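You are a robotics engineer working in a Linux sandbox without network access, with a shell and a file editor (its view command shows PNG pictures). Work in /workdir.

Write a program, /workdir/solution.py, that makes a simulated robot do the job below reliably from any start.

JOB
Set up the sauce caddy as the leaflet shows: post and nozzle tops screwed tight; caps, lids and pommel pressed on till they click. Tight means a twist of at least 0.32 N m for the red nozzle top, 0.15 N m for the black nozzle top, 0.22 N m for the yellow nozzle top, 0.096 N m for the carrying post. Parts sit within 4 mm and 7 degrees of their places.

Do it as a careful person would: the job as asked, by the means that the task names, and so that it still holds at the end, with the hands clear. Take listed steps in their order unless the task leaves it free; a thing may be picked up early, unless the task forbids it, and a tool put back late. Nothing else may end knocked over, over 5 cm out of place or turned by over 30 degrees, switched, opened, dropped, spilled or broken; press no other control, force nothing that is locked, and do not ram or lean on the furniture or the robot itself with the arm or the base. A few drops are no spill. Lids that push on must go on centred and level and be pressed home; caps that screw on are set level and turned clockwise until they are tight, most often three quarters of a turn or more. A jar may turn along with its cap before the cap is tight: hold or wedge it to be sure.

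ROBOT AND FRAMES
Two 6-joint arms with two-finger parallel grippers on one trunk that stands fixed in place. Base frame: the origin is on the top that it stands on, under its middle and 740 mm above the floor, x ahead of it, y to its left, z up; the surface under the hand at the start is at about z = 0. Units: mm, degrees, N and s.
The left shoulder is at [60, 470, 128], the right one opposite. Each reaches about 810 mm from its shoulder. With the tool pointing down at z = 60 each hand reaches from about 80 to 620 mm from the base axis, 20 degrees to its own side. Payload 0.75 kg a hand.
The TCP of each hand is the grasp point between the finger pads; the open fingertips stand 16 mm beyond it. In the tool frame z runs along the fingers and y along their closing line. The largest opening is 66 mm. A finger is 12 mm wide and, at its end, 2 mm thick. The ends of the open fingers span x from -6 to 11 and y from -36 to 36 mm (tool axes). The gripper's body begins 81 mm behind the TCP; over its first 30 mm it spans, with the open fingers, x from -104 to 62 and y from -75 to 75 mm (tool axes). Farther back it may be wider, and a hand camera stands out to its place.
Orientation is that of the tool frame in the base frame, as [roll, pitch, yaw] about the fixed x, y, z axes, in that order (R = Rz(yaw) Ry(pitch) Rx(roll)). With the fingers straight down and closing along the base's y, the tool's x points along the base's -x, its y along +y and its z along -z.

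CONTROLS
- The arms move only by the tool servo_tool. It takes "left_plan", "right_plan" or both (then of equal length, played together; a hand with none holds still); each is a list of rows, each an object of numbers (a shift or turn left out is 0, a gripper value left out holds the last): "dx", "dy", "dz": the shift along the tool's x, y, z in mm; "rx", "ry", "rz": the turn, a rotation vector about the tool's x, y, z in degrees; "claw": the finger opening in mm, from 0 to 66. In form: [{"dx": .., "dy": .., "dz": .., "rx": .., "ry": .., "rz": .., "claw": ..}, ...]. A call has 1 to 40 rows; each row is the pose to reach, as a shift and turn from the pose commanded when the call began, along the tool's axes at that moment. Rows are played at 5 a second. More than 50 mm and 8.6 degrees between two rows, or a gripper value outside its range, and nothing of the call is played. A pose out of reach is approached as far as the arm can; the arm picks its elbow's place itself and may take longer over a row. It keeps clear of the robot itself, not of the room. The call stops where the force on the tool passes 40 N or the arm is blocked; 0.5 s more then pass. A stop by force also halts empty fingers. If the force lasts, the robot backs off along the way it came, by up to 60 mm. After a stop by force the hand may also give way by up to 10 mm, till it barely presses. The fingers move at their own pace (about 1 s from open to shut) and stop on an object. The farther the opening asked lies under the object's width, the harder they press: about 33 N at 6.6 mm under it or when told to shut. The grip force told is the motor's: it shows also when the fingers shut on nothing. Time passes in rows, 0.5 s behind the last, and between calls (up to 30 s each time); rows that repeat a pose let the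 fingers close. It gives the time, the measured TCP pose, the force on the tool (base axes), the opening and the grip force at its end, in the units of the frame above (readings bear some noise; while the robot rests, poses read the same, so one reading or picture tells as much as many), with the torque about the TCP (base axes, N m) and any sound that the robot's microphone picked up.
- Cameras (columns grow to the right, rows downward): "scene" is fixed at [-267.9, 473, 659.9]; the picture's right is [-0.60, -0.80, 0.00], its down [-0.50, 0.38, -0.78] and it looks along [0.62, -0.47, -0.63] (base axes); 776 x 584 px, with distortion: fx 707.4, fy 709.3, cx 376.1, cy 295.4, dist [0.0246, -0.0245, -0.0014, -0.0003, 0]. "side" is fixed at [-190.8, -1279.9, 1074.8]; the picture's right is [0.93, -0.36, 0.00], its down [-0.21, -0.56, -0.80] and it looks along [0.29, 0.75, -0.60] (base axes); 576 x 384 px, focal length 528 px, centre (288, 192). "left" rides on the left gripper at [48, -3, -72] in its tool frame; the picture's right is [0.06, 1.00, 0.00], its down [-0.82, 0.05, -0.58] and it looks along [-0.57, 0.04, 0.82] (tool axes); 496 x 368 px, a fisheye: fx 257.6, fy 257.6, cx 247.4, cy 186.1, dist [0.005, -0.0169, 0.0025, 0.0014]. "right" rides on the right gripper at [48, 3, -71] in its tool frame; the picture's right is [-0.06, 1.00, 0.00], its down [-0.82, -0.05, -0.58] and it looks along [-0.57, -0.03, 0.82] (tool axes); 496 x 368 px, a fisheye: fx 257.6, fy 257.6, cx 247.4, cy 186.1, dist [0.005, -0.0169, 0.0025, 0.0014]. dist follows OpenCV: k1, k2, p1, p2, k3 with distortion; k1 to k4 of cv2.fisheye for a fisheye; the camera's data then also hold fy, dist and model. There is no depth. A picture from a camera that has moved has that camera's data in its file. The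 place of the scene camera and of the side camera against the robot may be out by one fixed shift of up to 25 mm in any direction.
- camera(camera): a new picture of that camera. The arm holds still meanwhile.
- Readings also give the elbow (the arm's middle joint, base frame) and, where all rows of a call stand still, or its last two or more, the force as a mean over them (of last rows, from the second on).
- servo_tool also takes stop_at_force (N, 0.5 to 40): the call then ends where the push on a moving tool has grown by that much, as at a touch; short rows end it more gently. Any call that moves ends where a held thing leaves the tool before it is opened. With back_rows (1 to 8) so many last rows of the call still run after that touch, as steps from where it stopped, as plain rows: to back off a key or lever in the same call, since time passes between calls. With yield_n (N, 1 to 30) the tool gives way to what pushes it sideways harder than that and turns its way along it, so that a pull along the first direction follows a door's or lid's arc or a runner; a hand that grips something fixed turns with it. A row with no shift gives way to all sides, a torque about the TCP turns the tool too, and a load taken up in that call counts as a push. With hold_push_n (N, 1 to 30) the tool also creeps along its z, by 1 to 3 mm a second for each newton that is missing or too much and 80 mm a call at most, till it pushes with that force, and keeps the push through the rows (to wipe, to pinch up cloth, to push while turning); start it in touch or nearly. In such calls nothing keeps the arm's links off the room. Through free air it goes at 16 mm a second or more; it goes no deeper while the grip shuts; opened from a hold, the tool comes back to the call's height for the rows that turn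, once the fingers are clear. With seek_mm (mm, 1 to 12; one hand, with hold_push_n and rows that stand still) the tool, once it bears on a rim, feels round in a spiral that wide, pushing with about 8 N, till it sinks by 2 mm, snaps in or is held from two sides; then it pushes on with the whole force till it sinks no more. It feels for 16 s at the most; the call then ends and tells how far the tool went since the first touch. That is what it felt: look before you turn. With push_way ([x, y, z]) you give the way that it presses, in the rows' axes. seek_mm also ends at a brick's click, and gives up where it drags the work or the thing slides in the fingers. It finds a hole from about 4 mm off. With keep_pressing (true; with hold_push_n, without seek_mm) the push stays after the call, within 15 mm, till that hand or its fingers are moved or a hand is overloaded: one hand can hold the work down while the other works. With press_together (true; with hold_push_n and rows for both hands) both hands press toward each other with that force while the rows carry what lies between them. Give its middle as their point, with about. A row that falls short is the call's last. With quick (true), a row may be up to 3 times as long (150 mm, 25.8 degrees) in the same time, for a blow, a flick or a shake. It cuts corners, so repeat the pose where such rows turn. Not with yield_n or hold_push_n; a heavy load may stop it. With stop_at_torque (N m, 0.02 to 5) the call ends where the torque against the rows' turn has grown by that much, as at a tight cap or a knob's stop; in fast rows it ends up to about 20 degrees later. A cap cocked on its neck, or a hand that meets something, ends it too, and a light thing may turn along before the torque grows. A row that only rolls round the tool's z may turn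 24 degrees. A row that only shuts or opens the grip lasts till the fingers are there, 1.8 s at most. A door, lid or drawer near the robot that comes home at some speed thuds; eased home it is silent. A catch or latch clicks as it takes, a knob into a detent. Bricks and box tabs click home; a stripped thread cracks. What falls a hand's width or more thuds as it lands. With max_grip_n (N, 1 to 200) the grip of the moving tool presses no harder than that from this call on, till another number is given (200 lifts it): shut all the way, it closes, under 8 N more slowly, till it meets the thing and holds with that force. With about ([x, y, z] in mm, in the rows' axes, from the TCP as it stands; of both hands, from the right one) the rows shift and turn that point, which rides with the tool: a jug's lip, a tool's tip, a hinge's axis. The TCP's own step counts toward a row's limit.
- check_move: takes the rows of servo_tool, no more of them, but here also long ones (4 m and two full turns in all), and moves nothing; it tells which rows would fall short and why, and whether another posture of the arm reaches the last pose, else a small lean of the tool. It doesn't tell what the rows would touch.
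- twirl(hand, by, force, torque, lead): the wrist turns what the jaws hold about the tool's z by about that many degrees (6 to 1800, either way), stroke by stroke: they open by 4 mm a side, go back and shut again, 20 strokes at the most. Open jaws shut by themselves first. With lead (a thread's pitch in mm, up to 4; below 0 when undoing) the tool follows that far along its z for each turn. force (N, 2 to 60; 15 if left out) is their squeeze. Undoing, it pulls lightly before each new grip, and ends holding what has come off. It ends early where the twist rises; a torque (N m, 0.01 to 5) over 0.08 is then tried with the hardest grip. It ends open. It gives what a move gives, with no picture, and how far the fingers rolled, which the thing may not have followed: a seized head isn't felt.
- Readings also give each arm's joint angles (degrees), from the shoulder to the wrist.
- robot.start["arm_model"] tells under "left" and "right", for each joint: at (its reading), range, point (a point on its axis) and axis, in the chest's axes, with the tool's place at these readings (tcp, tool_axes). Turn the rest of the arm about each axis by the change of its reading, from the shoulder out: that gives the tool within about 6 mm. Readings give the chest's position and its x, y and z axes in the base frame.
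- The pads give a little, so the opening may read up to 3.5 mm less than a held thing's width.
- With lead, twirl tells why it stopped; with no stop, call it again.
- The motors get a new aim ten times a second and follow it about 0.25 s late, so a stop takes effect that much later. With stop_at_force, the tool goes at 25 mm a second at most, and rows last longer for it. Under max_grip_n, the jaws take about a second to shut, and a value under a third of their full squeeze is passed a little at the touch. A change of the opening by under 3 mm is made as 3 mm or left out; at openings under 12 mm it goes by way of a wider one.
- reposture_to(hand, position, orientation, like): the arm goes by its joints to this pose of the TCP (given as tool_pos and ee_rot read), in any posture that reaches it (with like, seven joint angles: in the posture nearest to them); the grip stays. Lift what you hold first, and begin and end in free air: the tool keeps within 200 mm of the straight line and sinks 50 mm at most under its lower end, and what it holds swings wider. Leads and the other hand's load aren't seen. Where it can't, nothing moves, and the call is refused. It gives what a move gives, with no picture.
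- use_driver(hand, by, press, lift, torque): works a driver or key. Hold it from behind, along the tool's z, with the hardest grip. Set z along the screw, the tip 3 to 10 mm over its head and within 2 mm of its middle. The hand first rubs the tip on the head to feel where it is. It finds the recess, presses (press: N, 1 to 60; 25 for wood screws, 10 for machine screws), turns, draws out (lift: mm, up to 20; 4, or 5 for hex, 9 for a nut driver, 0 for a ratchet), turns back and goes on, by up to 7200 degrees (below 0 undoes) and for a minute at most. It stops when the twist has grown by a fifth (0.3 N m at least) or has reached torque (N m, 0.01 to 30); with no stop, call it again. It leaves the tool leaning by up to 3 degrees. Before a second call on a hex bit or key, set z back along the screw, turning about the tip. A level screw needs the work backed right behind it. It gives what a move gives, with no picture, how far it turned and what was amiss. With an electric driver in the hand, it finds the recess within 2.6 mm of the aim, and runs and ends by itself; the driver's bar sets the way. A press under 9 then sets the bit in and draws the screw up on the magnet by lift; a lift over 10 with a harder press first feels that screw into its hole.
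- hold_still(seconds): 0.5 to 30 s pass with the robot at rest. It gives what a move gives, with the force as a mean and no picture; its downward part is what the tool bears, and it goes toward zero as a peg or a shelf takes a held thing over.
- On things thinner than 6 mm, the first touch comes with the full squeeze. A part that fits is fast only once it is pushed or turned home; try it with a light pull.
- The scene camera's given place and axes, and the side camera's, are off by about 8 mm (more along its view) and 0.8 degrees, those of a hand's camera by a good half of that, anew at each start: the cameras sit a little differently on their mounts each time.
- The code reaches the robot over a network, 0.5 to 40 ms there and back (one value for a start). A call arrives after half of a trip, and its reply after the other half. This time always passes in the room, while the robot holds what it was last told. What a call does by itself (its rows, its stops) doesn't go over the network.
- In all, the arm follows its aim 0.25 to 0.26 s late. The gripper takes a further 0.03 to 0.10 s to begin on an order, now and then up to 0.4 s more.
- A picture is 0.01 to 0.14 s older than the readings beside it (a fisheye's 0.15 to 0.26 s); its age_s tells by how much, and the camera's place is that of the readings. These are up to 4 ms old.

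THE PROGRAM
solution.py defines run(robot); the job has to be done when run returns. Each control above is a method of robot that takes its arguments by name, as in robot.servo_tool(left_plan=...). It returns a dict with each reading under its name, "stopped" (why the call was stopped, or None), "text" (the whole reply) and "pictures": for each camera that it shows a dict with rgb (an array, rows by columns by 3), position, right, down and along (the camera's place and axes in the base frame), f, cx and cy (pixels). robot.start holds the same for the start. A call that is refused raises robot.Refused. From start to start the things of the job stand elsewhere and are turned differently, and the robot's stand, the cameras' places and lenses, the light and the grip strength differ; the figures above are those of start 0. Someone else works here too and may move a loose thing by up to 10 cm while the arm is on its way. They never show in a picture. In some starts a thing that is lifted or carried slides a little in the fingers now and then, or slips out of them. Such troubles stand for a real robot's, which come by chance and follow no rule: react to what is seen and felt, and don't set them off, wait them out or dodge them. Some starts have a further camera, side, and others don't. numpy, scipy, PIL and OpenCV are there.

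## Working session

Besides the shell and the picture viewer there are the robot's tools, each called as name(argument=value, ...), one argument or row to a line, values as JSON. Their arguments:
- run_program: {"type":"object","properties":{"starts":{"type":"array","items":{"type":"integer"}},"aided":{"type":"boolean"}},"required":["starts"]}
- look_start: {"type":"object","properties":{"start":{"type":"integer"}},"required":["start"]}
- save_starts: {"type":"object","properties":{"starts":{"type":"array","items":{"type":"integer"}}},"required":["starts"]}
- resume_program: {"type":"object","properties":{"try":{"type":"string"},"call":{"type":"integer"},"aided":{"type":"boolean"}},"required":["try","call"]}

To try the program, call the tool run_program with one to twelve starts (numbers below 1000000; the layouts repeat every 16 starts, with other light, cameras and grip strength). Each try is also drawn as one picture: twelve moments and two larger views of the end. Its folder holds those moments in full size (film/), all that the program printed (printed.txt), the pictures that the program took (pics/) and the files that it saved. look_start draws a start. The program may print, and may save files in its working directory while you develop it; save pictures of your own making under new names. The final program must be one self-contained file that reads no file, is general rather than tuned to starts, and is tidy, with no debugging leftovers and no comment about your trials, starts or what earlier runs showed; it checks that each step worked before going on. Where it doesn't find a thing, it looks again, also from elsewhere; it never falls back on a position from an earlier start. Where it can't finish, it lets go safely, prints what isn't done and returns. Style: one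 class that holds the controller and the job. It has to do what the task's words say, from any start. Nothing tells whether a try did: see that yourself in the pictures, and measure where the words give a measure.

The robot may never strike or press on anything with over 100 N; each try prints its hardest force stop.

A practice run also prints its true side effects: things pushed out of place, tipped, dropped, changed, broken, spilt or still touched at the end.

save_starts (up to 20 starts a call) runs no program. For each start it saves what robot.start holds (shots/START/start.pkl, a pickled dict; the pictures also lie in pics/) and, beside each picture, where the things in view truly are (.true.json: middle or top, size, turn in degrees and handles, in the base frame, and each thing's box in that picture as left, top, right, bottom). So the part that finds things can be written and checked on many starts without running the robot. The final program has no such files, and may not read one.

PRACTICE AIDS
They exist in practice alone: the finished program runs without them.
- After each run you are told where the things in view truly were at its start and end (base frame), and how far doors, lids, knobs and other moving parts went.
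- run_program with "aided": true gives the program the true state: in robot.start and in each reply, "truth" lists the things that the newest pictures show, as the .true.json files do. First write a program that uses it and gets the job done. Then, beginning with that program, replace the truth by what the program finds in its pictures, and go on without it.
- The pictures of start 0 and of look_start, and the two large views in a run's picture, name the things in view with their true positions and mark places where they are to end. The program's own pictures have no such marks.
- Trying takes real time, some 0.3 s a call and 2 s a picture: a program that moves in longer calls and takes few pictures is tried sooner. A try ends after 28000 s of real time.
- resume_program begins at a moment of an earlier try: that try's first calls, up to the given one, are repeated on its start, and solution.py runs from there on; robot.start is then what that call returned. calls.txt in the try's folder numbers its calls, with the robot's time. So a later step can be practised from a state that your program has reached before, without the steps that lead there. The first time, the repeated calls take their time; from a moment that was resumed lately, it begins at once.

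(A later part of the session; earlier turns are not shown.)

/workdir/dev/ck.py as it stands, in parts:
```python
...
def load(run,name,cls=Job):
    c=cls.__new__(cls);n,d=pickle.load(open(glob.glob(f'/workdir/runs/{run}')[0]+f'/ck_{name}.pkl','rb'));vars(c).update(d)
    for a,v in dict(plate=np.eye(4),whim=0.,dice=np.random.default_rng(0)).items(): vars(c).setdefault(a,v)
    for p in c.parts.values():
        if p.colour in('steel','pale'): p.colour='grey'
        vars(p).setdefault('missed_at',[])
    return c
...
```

```bash
cd /workdir; cat dev/ed.py dev/harness.py dev/fake.py dev/t32.py dev/y1.py dev/t36.py; ls runs | tail -12
```

```text
def sub(p,a,b):
    s=open(p).read();assert s.count(a)>=1,(p,a);open(p,'w').write(s.replace(a,b))
def between(p,a,b,new):
    s=open(p).read();i=s.index(a);j=s.index(b,i) if b else len(s);open(p,'w').write(s[:i]+new+s[j:])
G,V,S,M,H,J=['/workdir/src/'+f for f in('a_geo.py','b_vision.py','c_sense.py','d_move.py','e_job.py','f_steps.py')]
import sys,pickle,time,os,traceback,copy
import numpy as np
np.set_printoptions(suppress=True,linewidth=170,precision=1)
def snapshot(c):
    return dict(parts={k:(p.frame,p.in_hand,p.done) for k,p in c.parts.items()},arms={h:(a.model.copy(),a.held and a.held.name) for h,a in c.arms.items()},gains=dict(c.gains),plate=c.plate,by=[f.name for f in traceback.extract_stack() if '/src/' in f.filename or 'solution' in f.filename])
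def truth(c,*words):
    for e in c.robot.log[::-1]:
        if e['name']=='camera':
            return [(t['name'][:9],np.round(t['centre'],1).tolist(),t['yaw'],t['tilt']) for t in e['r'].get('truth',[]) if any(w in t['name'] for w in words)]
class Spy:
    "robot wrapper that logs"
    def __init__(s,r,n=0): s.r=r;s.start=r.start;s.Refused=r.Refused;s.log=[];s.n=n;s.c=None
    def __getattr__(s,name):
        f=getattr(s.r,name)
        def g(**k):
            r=f(**k);s.n+=1
            s.log.append(dict(n=s.n,name=name,k=k,r=r,last=s.c.now if s.c is not None and name=='camera' else None,state=snapshot(s.c) if s.c is not None and name=='camera' else None))
            t=[l for l in r['text'].split('\n') if not l.startswith(('left_','right_','chest','clock','stops so')) and 'joints allow' not in l] if name!='camera' else []
            if t: print(f'   [{s.n} {name}]',' | '.join(t)[:420])
            return r
        return g
def mark(c,name):
    d={k:v for k,v in vars(c).items() if k!='robot'}
    pickle.dump((c.robot.n,d),open(f'ck_{name}.pkl','wb'));print(f'MARK {name} call {c.robot.n} t={c.now["clock"]}')
def begin(cls,robot,ck=None):
    sys.stdout=open('out.txt','w',buffering=1)
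    s=Spy(robot);c=cls(s);s.c=c
    if ck:
        s.n,d=pickle.load(open(ck,'rb'));P=c.parts;vars(c).update(d);upgrade(c,P)
        for a in c.arms.values(): vars(a).setdefault('way',np.zeros(6));vars(a).setdefault('parked',True);vars(a).setdefault('busy',False)
        if 'left_tool_pos' in robot.start: c.now=robot.start
    return c
def end(c): pickle.dump(dict(start=c.robot.start,log=c.robot.log),open('log.pkl','wb'));mark(c,'end')
def guard(c,f):
    try: f()
    except Exception: traceback.print_exc(file=sys.stdout)
    end(c)
def st(c,h,tag=''):
    M=c.tool(h);print(tag,h[0],'tcp',M[:3,3],'z',(M[:3,2]*57.3).round(1)[:2],'gap',c.gap(h),'grip',c.now[h+'_grip_force'],'F',c.now[h+'_force'],'M',c.now[h+'_moment'],'t',c.now['clock'])
def sideview(c,h,target,dist,yaws,leans,minclear=6):
    "tool pose whose camera has target ~18 deg above its axis"
    import e_job as J
    best=None
    for l in leans:
        for y in yaws:
            R=J.facing(y,l);T=J.pose(np.array(target,float)-R@(c.arms[h].mount[:3,3]+dist*J.unit(np.array([-.25,0,1]))),R)
            q=c.joints_for(h,T)
            if J.joint_room(q)>0 and c.clearance(h,q[None],66)[0]>minclear: print('sideview',y,l);return T

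def short(v):
    from types import SimpleNamespace as N
    if isinstance(v,N): return getattr(v,'name',None) or ('view' if hasattr(v,'rgb') else '{'+' '.join(f'{k}={short(x)}' for k,x in vars(v).items())+'}')
    if isinstance(v,np.ndarray):
        if v.shape==(4,4): return f'<{v[:3,3]} z{(v[:3,2]*57.3).round(1)}>'
        return str(v.round(2)) if v.size<10 else f'arr{v.shape}'
    if isinstance(v,(tuple,list)): return '('+','.join(short(x) for x in v[:6])+')'
    if isinstance(v,float): return f'{v:.2f}'
    return str(v)
def trace(cls,names):
    "subclass that prints calls and results"
    class T(cls): pass
    depth=[0]
    def wrap(n):
        f=getattr(cls,n)
        def g(s,*a,**k):
            pre='  '*depth[0];depth[0]+=1;n0=s.robot.n
            big=n in('take','mount','survey','recover')
            if big: print(pre+f'>{n}',*[short(x) for x in a],f'[{n0}] t={s.now["clock"]}')
            try: r=f(s,*a,**k)
            except Exception as e: print(pre+f'!{n}',*[short(x) for x in a][:1],repr(e),f'[{s.robot.n}]');raise
            finally: depth[0]-=1
            extra=''
            for x in a:
                if hasattr(x,'kind') and n in('refit','inspect','find','sight'): extra=('%.2f '%x.score if n=='refit' else '')+short(x.frame)
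            if n=='check_hold': extra=short(s.arms[a[0]].held.in_hand)
            if n=='look': r_=f'agree {r.agree}'
            else: r_=short(r)
            print(pre+f'{n}',*[short(x) for x in a][:1],'->',r_,extra,f'[{s.robot.n}]')
            return r
        setattr(T,n,g)
    for n in names.split():
        if hasattr(cls,n): wrap(n)
    return T

def upgrade(c,P):
    "old checkpoints -> current part list"
    old=c.parts
    if 'brown pommel' in old:
        old['pommel']=old.pop('brown pommel');old['first spoon'],old['third spoon']=old['third spoon'],old['first spoon']
        for k,p in P.items():
            p.frame=old[k].frame
            if p.place is not None and np.hypot(*(p.frame[:2,3]-p.place[:2]))<6 or p.kind=='nozzle' and p.frame[2,3]>100: p.placed=p.done=True
        c.parts=P
    else:
        for k,p in P.items():
            for a,v in vars(p).items(): vars(old[k]).setdefault(a,v)
            old[k].colour,old[k].place=p.colour,p.place

NAMES='mount take refit check_hold hand_over righting inspect find set_down sight reach_round recover put_aside press_from_above'
def whole(Job,robot,ck=None):
    class X(Job):
        def mount(s,p):
            Job.mount(s,p);mark(s,p.name.replace(' ','_'))
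        def survey(s):
            if ck: return
            Job.survey(s);mark(s,'survey')
            for p in s.parts.values(): print('  ',p.name,short(p.frame))
        def recover(s,p):
            mark(s,f'trouble{s.robot.n}');Job.recover(s,p)
    c=begin(trace(X,NAMES),robot,ck)
    guard(c,lambda:print('LEFT OVER',c.work(),'plate',short(c.plate),heading_(c.plate)))
def heading_(f): return round(float(np.degrees(np.arctan2(f[1,0],f[0,0]))),2)
"offline planner test: perfect arms and eyes"
from ck import *
from lay import layout
from t22 import TN
import traceback,collections
NOM={'black bottle':(130,350),'red bottle':(40,350),'yellow bottle':(-50,350),'red nozzle':(130,273),'yellow nozzle':(40,273),'black nozzle':(-50,273),
 'green pot':(130,-220),'blue pot':(40,-220),'orange pot':(-50,-220),'green lid':(-50,-320),'orange lid':(40,-320),'blue lid':(130,-320),'pommel':(150,-125),
 'red cap':(-50,196),'yellow cap':(40,196),'black cap':(130,196)}
def reading(T): return list(T[:3,3]),list(Rotation.from_matrix(T[:3,:3]).as_euler('xyz',degrees=True))
class R:
    class Refused(Exception): pass
class Fake(Job):
    def __init__(s,seed):
        r=R();r.start={'clock':0};rng=np.random.default_rng(seed)
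        for h,p in(('left',(296,194,286)),('right',(332,-119,252))):
            r.start[h+'_tool_pos'],r.start[h+'_ee_rot']=reading(pose(p,DOWN));r.start[h+'_finger_gap']=66.
        Job.__init__(s,r);s.notes=[];s.seed=seed;s.count=collections.Counter();s.true={}
        stud=np.array(STUD[seed] if seed<16 else (rng.choice([227,277,327]),rng.choice([-105,-55,-5,45])),float);s.stud=stud
        for h,a in s.arms.items():
            a.model[:6]=rng.normal(0,[.4,.2,.2,1.5,1.2,1.5]);a.model[14:]=[*stud+rng.normal(0,3,2),0]
            a.mount=pose([48,-3*SIDE[h],-72],Rotation.from_matrix(np.array([[0,1,0],[-.82,0,-.58],[-.58,0,.82]]).T).as_matrix())
        L=layout(seed) if seed<16 else {}
        for n,xy in NOM.items():
            p=s.parts[n];k=p.kind in TN and TN[p.kind].format(p.colour);ax=EZ
            if p.kind=='cap': ax=about(EZ,rng.uniform(0,360))[:,0] if rng.random()<.85 else EZ*rng.choice([-1,1])
            if k in L: xy=np.array(L[k]['centre'][:2])-stud
            else:
                for t in range(300):
                    far={'cap':270,'nozzle':210,'bottle':170,'pot':45,'lid':200,'pommel':0}[p.kind]*(p.kind=='cap' or rng.random()<.7)*(seed>=16 or t>0 or 0)
                    if t>20: far=max(far,80)
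                    q=np.array([*xy,0])+far*np.sqrt(rng.random())*about(EZ,rng.uniform(0,360))[:,0];b=q[:2]+stud;r=max(RADIUS[p.kind],10)
                    fl=floor_at(q+(r+2)*CIRCLE)
                    if np.ptp(fl) or fl[0]>10 or q[0]>(185 if abs(q[1])<260 else 205) or abs(b[1])>490 or b[0]<-36 or (far and q[1]*np.sign(xy[1])<30): continue
                    if min(np.hypot(b[0]-x,b[1]-y)-R_ for x,y,R_,_ in FEET)<r+7 or min(np.hypot(b[0]-60,abs(b[1])-470),999)>520: continue
                    if all(level_distance(middle(o),q)>RADIUS[o.kind]+r+12 for o in s.standing_about()): break
                xy=q[:2]
            p.frame=resting(p.kind,np.array([*xy,0.]),ax)
    def travel(s,h,goal,claw=None,rest=1):
        try: return Job.travel(s,h,goal,claw,rest)
        except Trouble:
            q=np.array([s.joints(h),s.joints_for(h,goal)]);g=max(s.gap(h),claw or 0)
            pickle.dump((s,h,goal,claw),open(f'/workdir/tmp/noway{s.seed}_{len(s.notes)}.pkl','wb'));s.note('NOWAY',[f.name for f in traceback.extract_stack() if hasattr(Job,f.name)][-4:-1],h,q.round(),joint_room(q).round(),s.clearance(h,np.nan_to_num(q),g,s.load(h)).round(1),g,s.gap(h));raise
    def note(s,*a): s.notes.append(' '.join(map(str,a)))
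    def survey(s):
        for h,side in SIDE.items():
            s.put(h,s.joints_for(h,pose(np.array([230,200*side,330])-s.arms[h].model[14:],DOWN)))
        for h in SIDE: s.overview(h);s.park(h)
    def put(s,h,q): s.now[h+'_tool_pos'],s.now[h+'_ee_rot']=reading(forward(h,q))
    def anchor(s,h): s.arms[h].adrift=False
    def follow(s,h,path,rest=0,free=True,strain=0.,claw=None,**o):
        s.count['rows']+=len(path)+rest+2.5
        if claw is not None: s.now[h+'_finger_gap']=claw
        by=[f.name for f in traceback.extract_stack()]
        if 'travel' not in by:
            q=np.array(path);T=forward(h,q[-1])[:3,3]-s.arms[h].model[14:]
            near=[p for p in s.standing_about() if level_distance(middle(p),T)<(50 if p.kind=='post' and 'take' in by else 27)]
            if 'tighten_wedged' in by: near=[p for p in s.standing_about() if p.colour==s.cur.colour]
            c=s.clearance(h,q,s.gap(h),None,near).min()
            if c<0: s.note('slide hits',round(c),s.cur.name,[b for b in by if hasattr(Job,b)][-4:-1])
        s.put(h,path[-1]);return True
    def slide(s,h,goal,*a,**k):
        r=Job.slide(s,h,goal,*a,**k);m=np.linalg.norm(s.miss(h,goal))
        if m>1: s.note('slide short',round(m),s.cur.name,[f.name for f in traceback.extract_stack() if hasattr(Job,f.name)][-4:-1])
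        return r
    def claw(s,h,opening,**o):
        s.count['rows']+=7
        if opening==0:
            p=s.cur if s.moving is None else s.moving;opening=(HEIGHT if abs(s.tool(h)[:3,1]@p.frame[:3,2])>.7 else GRIP_WIDTH)[p.kind]-1
        s.now[h+'_finger_gap']=opening;return opening
    def roll(s,h,by,step=20,rest=0,**o):
        s.count['rows']+=abs(by)/step+rest+2.5;q=s.joints(h);q[5]-=SIDE[h]*by;s.put(h,q);return not o
    def twist(s,h): return 1.
    def press(s,h,t): s.clicked=True
    def look(s,h): s.count['looks']+=1;return SimpleNamespace(hand=h,tool=s.tool(h),camera=s.tool(h)@s.arms[h].mount)
    def refit(s,p,v,radius=12):
        e=unit(v.camera[:3,3]-middle(p))
        if p.kind=='cap' and abs(e@p.frame[:3,2])>.55: p.sure=True
        return True
    def check_hold(s,h,v): pass
    def sight(s,p,v): return .8
    def find(s,p): s.count['find']+=1
    moving=None
    def take(s,p,w):
        s.moving=p;s.count['takes']+=1
        if p.kind=='cap' and not p.sure and abs(p.frame[2,2])<.7: s.count['blind']+=1
        try: return Job.take(s,p,w)
        finally: s.moving=None
    def lookout(s,h,p,over):
        T=Job.lookout(s,h,p,over);s.count[f'{p.kind[:3]}{(T-over)[:3,3].round().astype(int)}']+=0;return T
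    def persist(s,step,p,n):
        s.cur=p
        def f(p):
            try: step(p)
            except Trouble as t: s.note('TROUBLE',step.__name__,p.name,t,middle(p).round() if p.frame is not None else '');raise
        return Job.persist(s,f,p,n)
def trial(seed):
    import io,contextlib
    t=time.time();c=Fake(seed)
    with contextlib.redirect_stdout(io.StringIO()):
        try: left=c.work()
        except Exception as e: left=traceback.format_exc()[-400:]
    k=c.count
    return f"{seed} {c.stud} left={left} takes={k['takes']} blind={k['blind']} T={k['rows']/5:.0f} cpu={time.time()-t:.0f}"+''.join('\n     '+n for n in list(dict.fromkeys(c.notes))[:6])
if __name__=='__main__':
    from multiprocessing import Pool
    with Pool(2) as P:
        for r in P.imap(trial,eval(sys.argv[1])): print(r,flush=True)
"calls with true tool pose (model of nearest picture)"
from ck import *
run=sys.argv[1];a,b=int(sys.argv[2]),int(sys.argv[3])
D=pickle.load(open(f'/workdir/runs/{run}/log.pkl','rb'));st=None
S=np.array([*STUD[int(run.split('start')[1])%16][:2],0]);words=sys.argv[4].split(',') if len(sys.argv)>4 else []
for e in D['log']:
    if e['name']=='camera':
        st=e['state']
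        if a<=e['n']<=b: print(e['n'],'cam',[(t['name'][:12],(np.array(t['centre'])-S).round(1).tolist(),t['yaw'],t['tilt']) for t in e['r'].get('truth',[]) if any(w in t['name'] for w in words)],st['by'][-3:-1])
    elif a<=e['n']<=b:
        r=e['r'];k=e['k'];h='left' if 'left_plan' in k or k.get('hand')=='left' else 'right';p=k.get(h+'_plan',[{}])
        T=pose(r[h+'_tool_pos'],Rotation.from_euler('xyz',r[h+'_ee_rot'],degrees=True).as_matrix());q=backward(h,T);m=st['arms'][h][0]
        M=pose(-m[14:])@forward(h,q+joint_errors(m,q))
        print(e['n'],e['name'][:5],h[0],len(p),'claw',p[0].get('claw'),'pad',carry(M,PAD[None])[0],'z',(M[:3,2]*57.3).round(),'gap',r[h+'_finger_gap'],'F',r[h+'_force'],'STOP' if r['stopped'] else '',r.get('heard') or '')
from ck import *
D=pickle.load(open(f'/workdir/runs/{sys.argv[1]}/log.pkl','rb'))
a,b=int(sys.argv[2]),int(sys.argv[3])
for e in D['log']:
    if a<=e['n']<=b and e['name']!='camera':
        r=e['r'];k=e['k']
        h='left' if 'left_plan' in k or k.get('hand')=='left' else 'right'
        p=k.get(h+'_plan',[{}])
        print(e['n'],e['name'],h[0],len(p),{x:round(y,1) for x,y in p[-1].items()},{x:y for x,y in k.items() if 'plan' not in x},'q',r[h+'_joint angles'],'gap',r[h+'_finger_gap'],'F',r[h+'_force'],'M',r[h+'_moment'],r['clock'])
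import sys,re,collections
T=collections.defaultdict(list)
for run in sys.argv[1:]:
    cur=None
    for l in open(f'/workdir/runs/{run}/out.txt'):
        m=re.match(r'>mount ([a-z ]+) \[',l)
        if m: cur=m.group(1);T[cur].append([run.split('start')[1],0])
        if l.startswith('   entered'): T[cur][-1][1]+=1
for k,v in T.items(): print(f'{k:14}',' '.join(f'{s}:{n}' for s,n in v if n))
033_start9
034_start8
035_start8
036_start15
037_start0
037_start12
037_start14
037_start15
037_start3
037_start6
037_start7
037_start9
```

```bash
cd /workdir; for s in 0 3 6 7 9 12 14 15; do echo "== $s"; grep -nE "^[a-z]+( [a-z]+)?: |LEFT OVER|Error|force on the tool" runs/037_start$s/out.txt | cut -c1-150 | head -30; done
```

```text
== 0
51:   [76 servo_tool] stopped in row 1 (left hand): the force on the tool passed its limit at 40 N (the readings are from after the stop); the command
53:black cap: the fingers missed the black cap
74:   [105 servo_tool] stopped in row 1 (left hand): the force on the tool passed its limit at 40 N (the readings are from after the stop); the comman
82:red cap: the red cap is not where it was
93:   [130 servo_tool] stopped in row 1 (left hand): the force on the tool passed its limit at 43 N (the readings are from after the stop); the comman
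211:black nozzle: the black nozzle does not go in
246:black nozzle: the black nozzle does not go in
281:black nozzle: the black nozzle does not go in
316:black nozzle: the black nozzle does not go in
351:black nozzle: the black nozzle does not go in
386:black nozzle: the black nozzle does not go in
577:black nozzle: the black nozzle is not between the fingers
583:black nozzle: the black nozzle is nowhere to be seen
591:black nozzle: there is no way to take the black nozzle
599:black nozzle: there is no way to take the black nozzle
607:black nozzle: there is no way to take the black nozzle
615:black nozzle: there is no way to take the black nozzle
616:LEFT OVER ['black nozzle', 'black cap'] plate <[1.  0.5 0. ] z[ 0.   0.  57.3]> 0.22
== 3
37:   [54 servo_tool] stopped in row 1 (right hand): the force on the tool passed its limit at 41 N (the readings are from after the stop); the comman
42:yellow cap: the yellow cap is not where it was
53:   [96 servo_tool] stopped in row 1 (right hand): the force on the tool passed its limit at 40 N (the readings are from after the stop); the comman
55:   [101 servo_tool] stopped in row 1 (right hand): the force on the tool passed its limit at 51 N (the readings are from after the stop); the comma
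57:yellow cap: the fingers missed the yellow cap
60:   [102 servo_tool] stopped in row 1 (right hand): the force on the tool passed its limit at 42 N (the readings are from after the stop); the comma
90:   [150 servo_tool] stopped in row 1 (left hand): the force on the tool passed its limit at 41 N (the readings are from after the stop); the comman
91:   [152 servo_tool] stopped in row 1 (left hand): the force on the tool passed its limit at 49 N (the readings are from after the stop); the comman
93:black cap: the fingers missed the black cap
360:green lid: the green lid does not go in
470:LEFT OVER [] plate <[0.1 2.9 0. ] z[ 0.   0.  57.3]> 0.85
== 6
59:   [86 servo_tool] stopped in row 1 (left hand): the force on the tool passed its limit at 40 N (the readings are from after the stop); the command
61:black cap: the fingers missed the black cap
73:   [104 servo_tool] stopped in row 1 (left hand): the force on the tool passed its limit at 40 N (the readings are from after the stop); the comman
75:black cap: the fingers missed the black cap
213:  !reach_round black nozzle LinAlgError('SVD did not converge') [444]
214:!mount black nozzle LinAlgError('SVD did not converge') [444]
220:    guard(c,lambda:print('LEFT OVER',c.work(),'plate',short(c.plate),heading_(c.plate)))
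260:    raise LinAlgError("SVD did not converge")
261:numpy.linalg.LinAlgError: SVD did not converge
== 7
25:yellow cap: the yellow cap is not where it was
33:yellow cap: the yellow cap is not where it was
104:   [146 servo_tool] stopped in row 1 (left hand): the force on the tool passed its limit at 45 N (the readings are from after the stop); the comma
106:red cap: the fingers missed the red cap
109:   [148 servo_tool] stopped in row 2 (left hand): the force on the tool passed its limit at 40 N (the readings are from after the stop); the comma
391:LEFT OVER [] plate <[0.4 2.  0. ] z[ 0.   0.  57.3]> 0.53
== 9
27:black cap: the black cap is not where it was
35:black cap: the black cap is not where it was
96:   [194 servo_tool] stopped in row 1 (left hand): the force on the tool passed its limit at 54 N (the readings are from after the stop); the comman
97:   [195 servo_tool] stopped in row 1 (left hand): the force on the tool passed its limit at 47 N (the readings are from after the stop); the comman
98:   [196 servo_tool] stopped in row 1 (left hand): the force on the tool passed its limit at 46 N (the readings are from after the stop); the comman
227:yellow cap: there is no way to take the yellow cap
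444:third spoon: the third spoon does not go in
453:third spoon: the third spoon is nowhere to be seen
458:third spoon: the third spoon is nowhere to be seen
463:third spoon: the third spoon is nowhere to be seen
468:third spoon: the third spoon is nowhere to be seen
473:third spoon: the third spoon is nowhere to be seen
493:third spoon: the third spoon is nowhere to be seen
498:third spoon: the third spoon is nowhere to be seen
503:third spoon: the third spoon is nowhere to be seen
508:third spoon: the third spoon is nowhere to be seen
513:third spoon: the third spoon is nowhere to be seen
518:third spoon: the third spoon is nowhere to be seen
519:LEFT OVER ['third spoon'] plate <[-1.2 -0.8  0. ] z[ 0.   0.  57.3]> -0.15
== 12
159:yellow nozzle: the yellow nozzle does not go in
211:red nozzle: the red nozzle is not where it was
384:second spoon: the fingers missed the second spoon
389:second spoon: the second spoon is nowhere to be seen
394:second spoon: the second spoon is nowhere to be seen
399:second spoon: the second spoon is nowhere to be seen
404:second spoon: the second spoon is nowhere to be seen
409:second spoon: the second spoon is nowhere to be seen
424:third spoon: the fingers missed the third spoon
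429:third spoon: the third spoon is nowhere to be seen
434:third spoon: the third spoon is nowhere to be seen
439:third spoon: the third spoon is nowhere to be seen
444:third spoon: the third spoon is nowhere to be seen
449:third spoon: the third spoon is nowhere to be seen
472:second spoon: the second spoon is nowhere to be seen
477:second spoon: the second spoon is nowhere to be seen
482:second spoon: the second spoon is nowhere to be seen
487:second spoon: the second spoon is nowhere to be seen
492:second spoon: the second spoon is nowhere to be seen
497:second spoon: the second spoon is nowhere to be seen
502:third spoon: the third spoon is nowhere to be seen
507:third spoon: the third spoon is nowhere to be seen
512:third spoon: the third spoon is nowhere to be seen
517:third spoon: the third spoon is nowhere to be seen
522:third spoon: the third spoon is nowhere to be seen
527:third spoon: the third spoon is nowhere to be seen
528:LEFT OVER ['second spoon', 'third spoon'] plate <[-0.8  0.2  0. ] z[ 0.   0.  57.3]> -0.11
== 14
44:black cap: the black cap is not where it was
198:   [442 servo_tool] stopped in row 4 (right hand): the force on the tool passed its limit at 40 N (the readings are from after the stop); the comm
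199:   [443 servo_tool] stopped in row 1 (right hand): the force on the tool passed its limit at 40 N (the readings are from after the stop); the comm
200:   [444 servo_tool] stopped in row 1 (right hand): the force on the tool passed its limit at 40 N (the readings are from after the stop); the comm
202:   [447 servo_tool] stopped in row 1 (right hand): the force on the tool passed its limit at 41 N (the readings are from after the stop); the comm
203:   [449 servo_tool] stopped in row 1 (right hand): the force on the tool passed its limit at 40 N (the readings are from after the stop); the comm
209:yellow cap: the yellow cap is not where it was
357:green lid: the green lid does not go in
453:third spoon: the fingers missed the third spoon
458:third spoon: the third spoon is nowhere to be seen
463:third spoon: the third spoon is nowhere to be seen
468:third spoon: the third spoon is nowhere to be seen
473:third spoon: the third spoon is nowhere to be seen
478:third spoon: the third spoon is nowhere to be seen
499:third spoon: the third spoon is nowhere to be seen
504:third spoon: the third spoon is nowhere to be seen
509:third spoon: the third spoon is nowhere to be seen
514:third spoon: the third spoon is nowhere to be seen
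519:third spoon: the third spoon is nowhere to be seen
524:third spoon: the third spoon is nowhere to be seen
525:LEFT OVER ['third spoon'] plate <[-1.6  0.2  0. ] z[ 0.   0.  57.3]> 0.14
== 15
38:   [54 servo_tool] stopped in row 1 (left hand): the force on the tool passed its limit at 40 N (the readings are from after the stop); the command
40:   [57 servo_tool] stopped in row 1 (left hand): the force on the tool passed its limit at 48 N (the readings are from after the stop); the command
41:   [58 servo_tool] stopped in row 1 (left hand): the force on the tool passed its limit at 41 N (the readings are from after the stop); the command
404:LEFT OVER [] plate <[-0.5 -0.6  0. ] z[ 0.   0.  57.3]> 0.01
```

```bash
cd /workdir/dev; sed -n 185,225p ../runs/037_start14/out.txt | cut -c1-220; python t32.py 037_start14 428 470 "yellow" | cut -c1-260
```

```text
   twists [ 0. -7. 13. 24. 42. 46. 53. 58.]
  sight red nozzle -> 0.87 <[ 50.7 119.7 117. ] z[ 0.   0.  57.3]> [436]
MARK red_nozzle call 436 t=679.0
mount red nozzle -> None  [436]
>mount yellow cap [436] t=679.0
  inspect yellow cap -> None <[-168.2 -137.6    0. ] z[ 0.  -0.  57.3]> [436]
  >take yellow cap {cost=3.59 hand=right grip=<[ 0.5  0.  21. ] z[  0.   -0.  -57.3]> gap=36.00 goal=<[ 50.3 -38.6 147. ] z[ 0.  -0.  57.3]>} [436] t=679.0
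    refit yellow cap -> False 0.93 <[-167.4 -133.3   18. ] z[ -0.    0.  -57.3]> [439]
  take yellow cap -> False  [439]
  inspect yellow cap -> None <[-167.4 -133.3   18. ] z[ -0.    0.  -57.3]> [439]
  righting yellow cap -> {cost=28.23 hand=right grip=<[ 5.1 -4.4  1.5] z[-29.5  25.6  41.9]> gap=36.00 goal=<[-141.5 -182.2    9.7] z[-54.5  14.6  -9.9]>}  [439]
  >take yellow cap {cost=28.23 hand=right grip=<[ 5.1 -4.4  1.5] z[-29.5  25.6  41.9]> gap=36.00 goal=<[-141.5 -182.2    9.7] z[-54.5  14.6  -9.9]>} [439] t=684.2
    refit yellow cap -> True 0.86 <[-166.5 -128.3   18.1] z[  0.    0.  -57.3]> [441]
   [442 servo_tool] stopped in row 4 (right hand): the force on the tool passed its limit at 40 N (the readings are from after the stop); the commanded pose is now the measured one
   [443 servo_tool] stopped in row 1 (right hand): the force on the tool passed its limit at 40 N (the readings are from after the stop); the commanded pose is now the measured one
   [444 servo_tool] stopped in row 1 (right hand): the force on the tool passed its limit at 40 N (the readings are from after the stop); the commanded pose is now the measured one
    refit yellow cap -> True 0.70 <[-167.3 -129.    18.1] z[  0.    0.  -57.3]> [445]
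   [447 servo_tool] stopped in row 1 (right hand): the force on the tool passed its limit at 41 N (the readings are from after the stop); the commanded pose is now the measured one
   [449 servo_tool] stopped in row 1 (right hand): the force on the tool passed its limit at 40 N (the readings are from after the stop); the commanded pose is now the measured one
  take yellow cap -> True  [450]
    check_hold right -> 0.00 <[-4.  -0.   6.1] z[39.4  0.  41.6]> [453]
    !refit yellow cap Trouble('the yellow cap is not where it was') [457]
  !set_down right Trouble('the yellow cap is not where it was') [457]
!mount yellow cap Trouble('the yellow cap is not where it was') [457]
yellow cap: the yellow cap is not where it was
>recover yellow cap [457] t=706.9
MARK trouble457 call 457 t=706.9
  find yellow cap -> None <[-170.4 -137.8    7. ] z[11.3 56.2  0. ]> [461]
recover yellow cap -> None  [461]
>mount yellow cap [461] t=717.0
    refit yellow cap -> False 0.91 <[-170.5 -126.4    0.1] z[ 0.   0.  57.3]> [463]
    refit yellow cap -> False 0.93 <[-170.9 -129.7   18. ] z[  0.   -0.  -57.3]> [465]
  inspect yellow cap -> None <[-170.9 -129.7   18. ] z[  0.   -0.  -57.3]> [465]
  righting yellow cap -> {cost=27.97 hand=right grip=<[-5.5  3.9  1.4] z[ 28.  -20.1  45.8]> gap=36.00 goal=<[-173.7  143.8    9.7] z[-39.9  39.9 -10. ]>}  [465]
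  >take yellow cap {cost=27.97 hand=right grip=<[-5.5  3.9  1.4] z[ 28.  -20.1  45.8]> gap=36.00 goal=<[-173.7  143.8    9.7] z[-39.9  39.9 -10. ]>} [465] t=725.8
    refit yellow cap -> True 0.85 <[-170.4 -129.4   18. ] z[ -0.   -0.  -57.3]> [467]
    refit yellow cap -> True 0.89 <[-170.4 -128.8   18.1] z[ -0.   -0.  -57.3]> [469]
  take yellow cap -> True  [471]
    check_hold right -> 0.62 <[1.5 0.1 8.2] z[-40.7  -0.   40.4]> [473]
    refit yellow cap -> True 0.90 <[-172.2  144.7    7. ] z[-38.1  42.8   0. ]> [477]
  set_down right -> None  [477]
428 servo l 4 claw None pad [ 31.  134.1 128. ] z [  8.  -9. -56.] gap 38.5 F [7.2, -10.0, 8.9]  
429 servo l 4 claw None pad [ 31.1 134.7 127.8] z [  8.  -8. -56.] gap 38.5 F [5.6, -9.7, 7.6]  
430 servo l 4 claw None pad [ 31.3 135.  127.8] z [  8.  -8. -56.] gap 38.5 F [5.0, -8.0, 9.0]  
431 servo l 6 claw None pad [ 46.3 119.5 127.4] z [ -0.   0. -57.] gap 38.5 F [-9.5, 10.1, -2.5]  
432 servo l 2 claw None pad [ 47.7 119.  126.4] z [ -0.  -0. -57.] gap 38.5 F [3.1, -3.2, 8.2]  
433 servo l 4 claw 62.0 pad [ 47.9 119.5 125.9] z [ -0.  -0. -57.] gap 61.6 F [-0.9, -0.5, 1.8]  
434 servo l 3 claw None pad [ 48.2 119.  121.8] z [ -0.  -0. -57.] gap 61.6 F [0.5, -1.4, 3.8]  
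435 servo l 3 claw None pad [ 47.4 120.2 144.6] z [ -0.  -0. -57.] gap 61.6 F [0.5, -1.2, -6.1]  
436 cam [('yellow squee', [49.0, -38.0, 72.0], 58.0, 0), ('yellow nozzl', [49.0, -38.0, 138.0], 8.0, 0), ('yellow tip c', [-167.0, -135.0, 9.0], 56.0, 180)] ['come_off', 'look']
437 servo l 8 claw None pad [-44.2 299.2 281.3] z [  0.  -0. -57.] gap 61.6 F [5.2, -5.7, 4.9]  
438 servo r 11 claw 36.0 pad [-169.8 -136.1   52.6] z [  1.   1. -57.] gap 36.4 F [0.4, 2.1, 5.5]  
439 cam [('yellow squee', [49.0, -38.0, 72.0], 58.0, 0), ('yellow nozzl', [49.0, -38.0, 138.0], 8.0, 0), ('yellow tip c', [-167.0, -135.0, 9.0], 56.0, 180)] ['take', 'look']
440 servo r 14 claw 36.0 pad [-184.5 -149.1   39.4] z [ 28.  29. -41.] gap 36.4 F [-0.7, -3.0, 0.9]  
441 cam [('yellow squee', [49.0, -38.0, 72.0], 58.0, 0), ('yellow nozzl', [49.0, -38.0, 138.0], 8.0, 0), ('yellow tip c', [-167.0, -135.0, 9.0], 56.0, 180)] ['take', 'look']
442 servo r 4 claw None pad [-167.6 -132.4   12.2] z [ 28.  28. -42.] gap 36.4 F [-1.0, 1.0, -1.7] STOP 
443 servo r 1 claw None pad [-168.4 -130.5   12.2] z [ 28.  27. -42.] gap 36.0 F [-1.9, 1.5, 0.2] STOP 
444 servo r 1 claw None pad [-168.9 -129.2   11.9] z [ 28.  28. -42.] gap 35.7 F [-1.1, 0.1, 1.2] STOP 
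445 cam [('yellow squee', [49.0, -38.0, 72.0], 58.0, 0), ('yellow nozzl', [49.0, -38.0, 138.0], 8.0, 0), ('yellow tip c', [-167.0, -135.0, 9.0], 56.0, 180)] ['take', 'look']
446 servo r 1 claw None pad [-169.2 -128.7   11.5] z [ 28.  28. -42.] gap 36.0 F [-1.7, -16.5, 21.3]  
447 servo r 1 claw None pad [-169.1 -128.5   11.8] z [ 28.  28. -42.] gap 36.0 F [0.4, -1.9, 1.5] STOP 
448 servo r 1 claw None pad [-169.5 -128.3   11.6] z [ 28.  28. -42.] gap 35.3 F [-5.6, -19.1, 30.0]  
449 servo r 2 claw 0.0 pad [-171.8 -124.9   11.8] z [ 27.  28. -42.] gap 13.3 F [0.0, 0.4, -2.1] STOP 
450 servo r 4 claw None pad [-167.7 -125.9   31.1] z [ 27.  27. -43.] gap 15.7 F [1.2, 0.3, -8.1]  
451 repos r 1 claw None pad [-167.8 -126.5   30.1] z [ 27.  27. -43.] gap 15.7 F [-1.0, 1.2, 5.6]  
452 servo r 22 claw None pad [-150.8 -180.6   30.1] z [-33.   9. -46.] gap 15.7 F [-5.8, -6.5, 1.5]  
453 cam [('yellow squee', [49.0, -38.0, 72.0], 58.0, 0), ('yellow nozzl', [49.0, -38.0, 138.0], 8.0, 0), ('yellow tip c', [-169.0, -133.0, 9.0], 52.0, 180)] ['set_down', 'look']
454 servo r 3 claw None pad [-150.3 -179.1    7.6] z [-33.   9. -46.] gap 15.7 F [1.1, 1.4, 4.6]  
455 servo r 4 claw 36.0 pad [-151.  -181.8    7.1] z [-34.   9. -45.] gap 35.3 F [-0.1, -5.1, 5.0]  
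456 servo r 5 claw None pad [-129.5 -186.9   36.2] z [-34.   9. -45.] gap 36.0 F [-0.5, 0.7, -7.3]  
457 cam [('yellow squee', [49.0, -38.0, 72.0], 58.0, 0), ('yellow nozzl', [49.0, -38.0, 138.0], 8.0, 0), ('yellow tip c', [-169.0, -133.0, 9.0], 52.0, 180)] ['set_down', 'look']
458 servo r 13 claw 66.0 pad [-209.7 -240.8  220.1] z [ -8.  -8. -56.] gap 65.8 F [0.8, 0.2, -7.2]  
459 cam [('yellow squee', [49.0, -38.0, 72.0], 58.0, 0), ('yellow nozzl', [49.0, -38.0, 138.0], 8.0, 0), ('yellow tip c', [-169.0, -133.0, 9.0], 52.0, 180)] ['look_from', 'look']
460 servo r 31 claw 66.0 pad [-109.1 -129.3  227.3] z [ -0.  -0. -57.] gap 65.8 F [-3.5, -8.5, -4.5]  
461 cam [('yellow squee', [49.0, -38.0, 72.0], 58.0, 0), ('yellow nozzl', [49.0, -38.0, 138.0], 8.0, 0), ('yellow tip c', [-169.0, -133.0, 9.0], 52.0, 180)] ['look_from', 'look']
462 servo r 26 claw 66.0 pad [-176.5 -170.3   19.6] z [  3.  12. -56.] gap 65.8 F [1.4, 9.5, -2.1]  
463 cam [('yellow squee', [49.0, -38.0, 72.0], 58.0, 0), ('yellow nozzl', [49.0, -38.0, 138.0], 8.0, 0), ('yellow tip c', [-169.0, -133.0, 9.0], 52.0, 180)] ['look_from', 'look']
464 servo r 10 claw 66.0 pad [-156.6 -143.8   42.6] z [  6. -10. -56.] gap 65.8 F [0.9, -5.2, -0.7]  
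465 cam [('yellow squee', [49.0, -38.0, 72.0], 58.0, 0), ('yellow nozzl', [49.0, -38.0, 138.0], 8.0, 0), ('yellow tip c', [-169.0, -133.0, 9.0], 52.0, 180)] ['look_from', 'look']
466 servo r 17 claw 36.0 pad [-191.3 -141.1   39.1] z [ 30.  17. -46.] gap 36.0 F [-2.8, 8.9, -3.3]  
467 cam [('yellow squee', [49.0, -38.0, 72.0], 58.0, 0), ('yellow nozzl', [49.0, -38.0, 138.0], 8.0, 0), ('yellow tip c', [-169.0, -133.0, 9.0], 52.0, 180)] ['take', 'look']
468 servo r 4 claw None pad [-171.3 -129.6    8.3] z [ 30.  17. -46.] gap 36.0 F [0.1, -6.5, 4.3]  
469 cam [('yellow squee', [49.0, -38.0, 72.0], 58.0, 0), ('yellow nozzl', [49.0, -38.0, 138.0], 8.0, 0), ('yellow tip c', [-169.0, -133.0, 9.0], 52.0, 180)] ['take', 'look']
470 servo r 2 claw 0.0 pad [-170.8 -128.1    8.1] z [ 30.  18. -46.] gap 12.9 F [1.3, -8.0, 2.2]  
```

```bash
cd /workdir/dev; sed -n 18,70p ../runs/037_start3/out.txt | cut -c1-200; python t32.py 037_start3 44 62 "cap" | cut -c1-300
```

```text
   first spoon <[150.  15.   9.] z[ 0.   0.  57.3]>
   second spoon <[150.  65.   9.] z[ 0.   0.  57.3]>
   third spoon <[150. 115.   9.] z[ 0.   0.  57.3]>
   pommel <[ 154.6 -149.4    9. ] z[-0.  -0.  57.3]>
  refit yellow cap -> False 0.91 <[132.8  35.   15.9] z[-53.9 -19.5   0. ]> [30]
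inspect yellow cap -> None <[132.8  35.   15.9] z[-53.9 -19.5   0. ]> [30]
righting yellow cap -> {cost=33.63 hand=right grip=<[-9.8 -0.  13.3] z[ 52.3   0.  -23.3]> gap=36.00 goal=<[-157.5  -76.8    7. ] z[-40.5 -40.5   0. ]>}  [30]
>take yellow cap {cost=33.63 hand=right grip=<[-9.8 -0.  13.3] z[ 52.3   0.  -23.3]> gap=36.00 goal=<[-157.5  -76.8    7. ] z[-40.5 -40.5   0. ]>} [30] t=53.7
  refit yellow cap -> True 0.92 <[133.2  35.6  16. ] z[-53.9 -19.6   0. ]> [32]
  refit yellow cap -> True 0.91 <[131.6  35.4  15.8] z[-53.9 -19.4   0. ]> [34]
take yellow cap -> True  [38]
  check_hold right -> 0.95 <[-7.3  0.1 15.1] z[ 52.4   0.  -23.2]> [40]
  refit yellow cap -> True 0.91 <[-159.2  -74.4    6.9] z[-40.5 -40.5   0. ]> [44]
set_down right -> None  [44]
inspect yellow cap -> None <[-159.2  -74.4    6.9] z[-40.5 -40.5   0. ]> [44]
righting yellow cap -> {cost=11.93 hand=right grip=<[-8.   0.  16.3] z[ 41.9  -0.  -39.1]> gap=36.00 goal=<[-148.4  140.3    1.2] z[-2.6  9.6 56.4]>}  [44]
>take yellow cap {cost=11.93 hand=right grip=<[-8.   0.  16.3] z[ 41.9  -0.  -39.1]> gap=36.00 goal=<[-148.4  140.3    1.2] z[-2.6  9.6 56.4]>} [44] t=69.6
  refit yellow cap -> True 0.86 <[-158.7  -75.4    6.9] z[-41.5 -39.5   0. ]> [46]
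  refit yellow cap -> True 0.88 <[-159.8  -75.2    6.8] z[-40.6 -40.5   0. ]> [50]
   [54 servo_tool] stopped in row 1 (right hand): the force on the tool passed its limit at 41 N (the readings are from after the stop); the commanded pose is now the measured one
take yellow cap -> True  [55]
  check_hold right -> 0.01 <[-4.5 -0.  18.1] z[ 41.7   0.  -39.3]> [58]
  !refit yellow cap Trouble('the yellow cap is not where it was') [62]
!set_down right Trouble('the yellow cap is not where it was') [62]
yellow cap: the yellow cap is not where it was
>recover yellow cap [62] t=91.0
MARK trouble62 call 62 t=91.0
  find yellow cap -> None <[-175.1  -81.9    7. ] z[51.6 25.   0. ]> [87]
recover yellow cap -> None  [87]
  refit yellow cap -> True 0.80 <[-169.   -81.     6.9] z[41.7 39.3  0. ]> [89]
  refit yellow cap -> False 0.91 <[-159.   -71.     6.9] z[-40.9 -40.1   0. ]> [91]
inspect yellow cap -> None <[-159.   -71.     6.9] z[-40.9 -40.1   0. ]> [91]
righting yellow cap -> {cost=13.45 hand=right grip=<[-8.   0.  16.3] z[ 41.9  -0.  -39.1]> gap=36.00 goal=<[-163.3  -98.9    1.2] z[-2.6  9.6 56.4]>}  [91]
>take yellow cap {cost=13.45 hand=right grip=<[-8.   0.  16.3] z[ 41.9  -0.  -39.1]> gap=36.00 goal=<[-163.3  -98.9    1.2] z[-2.6  9.6 56.4]>} [91] t=154.3
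  refit yellow cap -> True 0.93 <[-157.5  -71.1    6.9] z[-42.5 -38.5   0. ]> [93]
   [96 servo_tool] stopped in row 1 (right hand): the force on the tool passed its limit at 40 N (the readings are from after the stop); the commanded pose is now the measured one
  refit yellow cap -> True 0.95 <[-158.3  -72.2    6.8] z[-42.5 -38.5   0. ]> [97]
   [101 servo_tool] stopped in row 1 (right hand): the force on the tool passed its limit at 51 N (the readings are from after the stop); the commanded pose is now the measured one
!take yellow cap Trouble('the fingers missed the yellow cap') [101]
yellow cap: the fingers missed the yellow cap
>recover yellow cap [101] t=162.2
MARK trouble101 call 101 t=162.2
   [102 servo_tool] stopped in row 1 (right hand): the force on the tool passed its limit at 42 N (the readings are from after the stop); the commanded pose is now the measured one
  find yellow cap -> None <[-165.3  -73.8    0. ] z[ 0.   0.  57.3]> [105]
recover yellow cap -> None  [105]
  refit yellow cap -> False 0.87 <[-170.1  -79.6    7. ] z[41.9 39.1  0. ]> [107]
  refit yellow cap -> False 0.89 <[-156.   -65.9    6.9] z[-42. -39.  -0.]> [110]
inspect yellow cap -> None <[-156.   -65.9    6.9] z[-42. -39.  -0.]> [110]
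righting yellow cap -> {cost=15.92 hand=right grip=<[-5.9 -5.5 16.2] z[ 33.5  31.2 -34.5]> gap=36.00 goal=<[-148.6  140.9    1.2] z[-2.6  9.6 56.4]>}  [110]
>take yellow cap {cost=15.92 hand=right grip=<[-5.9 -5.5 16.2] z[ 33.5  31.2 -34.5]> gap=36.00 goal=<[-148.6  140.9    1.2] z[-2.6  9.6 56.4]>} [110] t=179.6
  refit yellow cap -> True 0.82 <[-157.5  -67.     7. ] z[-42.7 -38.2  -0. ]> [114]
  refit yellow cap -> True 0.77 <[-157.8  -67.     6.9] z[-42.4 -38.6   0. ]> [117]
take yellow cap -> True  [120]
44 cam [('red tip cap', [-80.0, 196.0, 16.0], -179.0, 90), ('black tip ca', [140.0, 163.0, 16.0], -143.0, 90), ('yellow tip c', [-166.0, -81.0, 7.0], -45.0, 90)] ['set_down', 'look']
45 servo r 7 claw 36.0 pad [-183.7 -101.6   34.6] z [ 27.  27. -42.] gap 36.0 F [0.1, 2.4, 3.0]  
46 cam [('red tip cap', [-80.0, 196.0, 16.0], -179.0, 90), ('black tip ca', [140.0, 163.0, 16.0], -143.0, 90), ('yellow tip c', [-166.0, -81.0, 7.0], -45.0, 90)] ['take', 'look']
47 servo r 4 claw None pad [-167.2  -81.2    8.3] z [ 28.  27. -42.] gap 36.0 F [0.1, -6.4, 2.0]  
48 servo r 1 claw None pad [-167.2  -81.1    8.3] z [ 28.  28. -42.] gap 36.0 F [-3.6, -1.6, 9.1]  
49 servo r 1 claw None pad [-167.5  -81.3    8.1] z [ 29.  27. -42.] gap 35.6 F [-1.4, -12.7, 11.4]  
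50 cam [('red tip cap', [-80.0, 196.0, 16.0], -179.0, 90), ('black tip ca', [140.0, 163.0, 16.0], -143.0, 90), ('yellow tip c', [-166.0, -81.0, 7.0], -45.0, 90)] ['take', 'look']
51 servo r 1 claw None pad [-167.8  -80.8    8.5] z [ 28.  28. -42.] gap 36.0 F [-6.0, 1.1, 7.1]  
52 servo r 1 claw None pad [-167.7  -81.     8.5] z [ 27.  28. -42.] gap 35.6 F [-3.7, -8.3, 19.4]  
53 servo r 1 claw None pad [-167.9  -80.9    8.4] z [ 28.  28. -42.] gap 35.6 F [-5.8, -18.4, 22.5]  
54 servo r 2 claw 0.0 pad [-166.6  -81.2    8.7] z [ 28.  28. -42.] gap 13.1 F [2.1, -0.9, 0.8] STOP 
55 servo r 4 claw None pad [-159.7  -83.5   30.9] z [ 28.  26. -42.] gap 29.9 F [1.5, 0.7, -7.8]  
56 repos r 1 claw None pad [-159.4  -84.7   29.9] z [ 28.  26. -42.] gap 29.9 F [-0.7, -1.2, 4.0]  
57 servo r 30 claw None pad [-146.3  140.    29. ] z [ -9.  33. -46.] gap 29.9 F [0.1, 0.7, 4.8]  
58 cam [('red tip cap', [-80.0, 196.0, 16.0], -179.0, 90), ('black tip ca', [140.0, 163.0, 16.0], -143.0, 90), ('yellow tip c', [-166.0, -78.0, 7.0], -48.0, 90)] ['set_down', 'look']
59 servo r 3 claw None pad [-150.1  142.    10.3] z [ -9.  33. -46.] gap 29.9 F [0.6, 0.5, 4.6]  
60 servo r 4 claw 36.0 pad [-150.   141.5    9.5] z [ -9.  33. -46.] gap 35.8 F [-0.2, -1.9, 2.9]  
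61 servo r 5 claw None pad [-146.4  119.6   39.3] z [ -9.  33. -46.] gap 35.8 F [1.6, 11.8, -5.9]  
62 cam [('red tip cap', [-80.0, 196.0, 16.0], -179.0, 90), ('black tip ca', [140.0, 163.0, 16.0], -143.0, 90), ('yellow tip c', [-166.0, -78.0, 7.0], -48.0, 90)] ['set_down', 'look']
```

```bash
cd /workdir/dev; grep -n -A32 ">mount yellow nozzle" ../runs/037_start12/out.txt | cut -c1-190 | head -60
```

```text
132:>mount yellow nozzle [249] t=398.5
133-  hand_over yellow nozzle -> {cost=11.93 hand=left grip=<[-2.4  4.1 17.4] z[ 11.7 -20.2 -52.3]> gap=62.00 goal=<[-224.1 -160.6    0. ] z[-0.   0.  57.3]>}  [249]
134-  >take yellow nozzle {cost=15.01 hand=left grip=<[-1.2  4.6 17.4] z[  6.  -22.5 -52.3]> gap=62.00 goal=<[ 49.7 -40.2 117.1] z[-0.  -0.  57.3]>} [249] t=398.5
135-    refit yellow nozzle -> True 0.98 <[ 63.1 269.2   9. ] z[-0.   0.  57.3]> [251]
136-    refit yellow nozzle -> True 0.73 <[ 63.2 268.9   8.8] z[ 0.   0.  57.3]> [253]
137-  take yellow nozzle -> True  [257]
138-  check_hold left -> 0.98 <[-1.   0.8 18.3] z[ 23.    0.  -52.5]> [260]
139-  sight yellow bottle -> 0.78 <[ 49.4 -39.5  15.1] z[-0.  -0.  57.3]> [260]
140-   entered [0. 0. 0.] [ 1.9 -2.8 11.8]
141-   entered [0. 0. 0.] [ 1.8 -1.9 11.7]
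142-   entered [0. 0. 0.] [ 0.9 -0.8 12. ]
143-  check_hold left -> 0.97 <[-0.9  0.8 18.3] z[ 23.    0.  -52.5]> [285]
144-  sight yellow bottle -> 0.75 <[ 49.5 -39.2  15.1] z[-0.  -0.  57.3]> [285]
145-   entered [-0.4  0.   0. ] [ 1.4 -0.7 10.3]
146-   entered [-0.4  0.4  0. ] [ 1.  -2.1 12.1]
147-   entered [-0.4  0.4  0. ] [ 2.1 -2.9 11.9]
148-  check_hold left -> 0.99 <[-0.9  0.8 18.3] z[ 23.    0.  -52.5]> [308]
149-  sight yellow bottle -> 0.79 <[ 49.5 -39.8  15.1] z[-0.  -0.  57.3]> [308]
150-   entered [-0.4  0.4  0. ] [ 2.7 -3.6 12.1]
151-   entered [-0.4  0.4  0. ] [ 2.7 -3.3 11.6]
152-   entered [-0.4  0.4  0. ] [ 1.2 -3.  12.3]
153-  check_hold left -> 0.98 <[-1.   0.8 18.6] z[ 23.    0.  -52.5]> [321]
154-  sight yellow bottle -> 0.79 <[ 49.5 -39.8  15.1] z[-0.  -0.  57.3]> [321]
155-   entered [-0.4  0.4  0. ] [ 1.2 -2.5 11.5]
156-   entered [-0.4  0.4  0. ] [-0.2 -0.9 11.5]
157-   entered [0.  0.8 0. ] [ 1.1 -3.8 11.4]
158-!mount yellow nozzle Trouble('the yellow nozzle does not go in') [346]
159-yellow nozzle: the yellow nozzle does not go in
160->recover yellow nozzle [346] t=496.4
161-MARK trouble346 call 346 t=496.4
162-      check_hold left -> 0.99 <[-1.1  0.8 18.8] z[ 23.    0.  -52.5]> [349]
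163-      refit yellow nozzle -> True 0.98 <[-61.  259.4   9. ] z[ 0.   0.  57.3]> [353]
164-    set_down left -> None  [353]
--
168:>mount yellow nozzle [355] t=508.7
169-  hand_over yellow nozzle -> {cost=14.29 hand=left grip=<[ 3.3  1.9 17.8] z[-20.2 -11.7 -52.3]> gap=62.00 goal=<[-164.  -160.6    0. ] z[-0.   0.  57.3]>}  [355]
170-  >take yellow nozzle {cost=12.19 hand=left grip=<[-4.1 -2.4 17.4] z[ 20.2  11.7 -52.3]> gap=62.00 goal=<[ 50.  -39.5 117.1] z[ 0.   0.  57.3]>} [355] t=508.7
171-    refit yellow nozzle -> True 0.97 <[-60.8 259.7   8.9] z[ 0.   0.  57.3]> [357]
172-    refit yellow nozzle -> True 0.98 <[-62.5 259.6   8.9] z[-0.  -0.  57.3]> [360]
173-  take yellow nozzle -> True  [363]
174-  check_hold left -> 0.95 <[-0.6  0.7 19.1] z[ 23.4   0.  -52.3]> [365]
175-  sight yellow bottle -> 0.79 <[ 51.2 -41.4  15.1] z[-0.  -0.  57.3]> [365]
176-   entered [0. 0. 0.] [-0.5 -0.9  5.8]
177-   down [-0.2 -0.8  5.5]
178-  reach_round yellow nozzle -> right  [377]
179-   [399 servo_tool] stopped in row 25 (right hand): the torque grew by the amount asked; the commanded pose is now the measured one
180-   cant 12.5 [-3.5 -0.2 -1. ] [-0.5 -0.9  0. ]
181-   twists [ 0. 24. 39. 32. 44.]
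182-  sight yellow nozzle -> 0.93 <[ 47.9 -40.4 117. ] z[ 0.   0.  57.3]> [418]
183-MARK yellow_nozzle call 418 t=609.5
184-mount yellow nozzle -> None  [418]
185->mount black nozzle [418] t=609.5
186-  >take black nozzle {cost=8.96 hand=left grip=<[ 4.6 -1.2 17.4] z[-22.5   6.  -52.3]> gap=62.00 goal=<[ 50.1  39.8 117. ] z[ 0.  -0.  57.3]>} [418] t=609.5
187-    refit black nozzle -> True 0.96 <[-160.3  361.8   -0.1] z[-0.  -0.  57.3]> [421]
188-    refit black nozzle -> True 0.80 <[-160.6  361.1    0.2] z[-0.  -0.  57.3]> [424]
189-  take black nozzle -> True  [426]
190-  check_hold left -> 0.87 <[-3.8  1.  17.6] z[ 23.1   0.  -52.4]> [428]
191-  sight black bottle -> 0.75 <[50.4 39.1 15. ] z[-0.  -0.  57.3]> [428]
192-   entered [0. 0. 0.] [-0.1 -1.4  9.9]
193-   entered [0.  0.4 0. ] [ 2.  -2.4 13.3]
```

```bash
cd /workdir/dev; cat > t40.py <<'E'
"free-air force statistics"
from ck import *
F=[]
for s in (0,3,6,7,9,12,14,15):
    L=pickle.load(open(f'/workdir/runs/037_start{s}/log.pkl','rb'))['log']
    for e,nx in zip(L,L[1:]):
        if e['name']=='servo_tool' and nx['name']=='camera':
            by=nx['state']['by'];h=nx['k']['camera']
            if h+'_plan' in e['k'] and any(b in by for b in('look_from','size_up','come_off','stand_in')) or 'take' in by and len(e['k'].get(h+'_plan',[]))>5:
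                F.append(e['r'][h+'_force'])
F=np.array(F);print(len(F));
for p in(0,1,5,50,95,99,100): print(p,np.percentile(F,p,axis=0),np.percentile(np.linalg.norm(F,axis=1),p))
E
python t40.py
```

```text
1277
0 [-17.9 -21.6 -11.4] 1.7
1 [-14.2 -18.8  -9.5] 3.2003346667573225
5 [-10.6 -14.7  -7.6] 4.318100216125232
50 [ 0.4 -0.1 -0.5] 9.509994742374992
95 [ 9.4 12.2  5.8] 19.4015443528604
99 [11.6 17.7  6.9] 21.858343942625332
100 [17.1 21.4  9.2] 24.414749640330125
```

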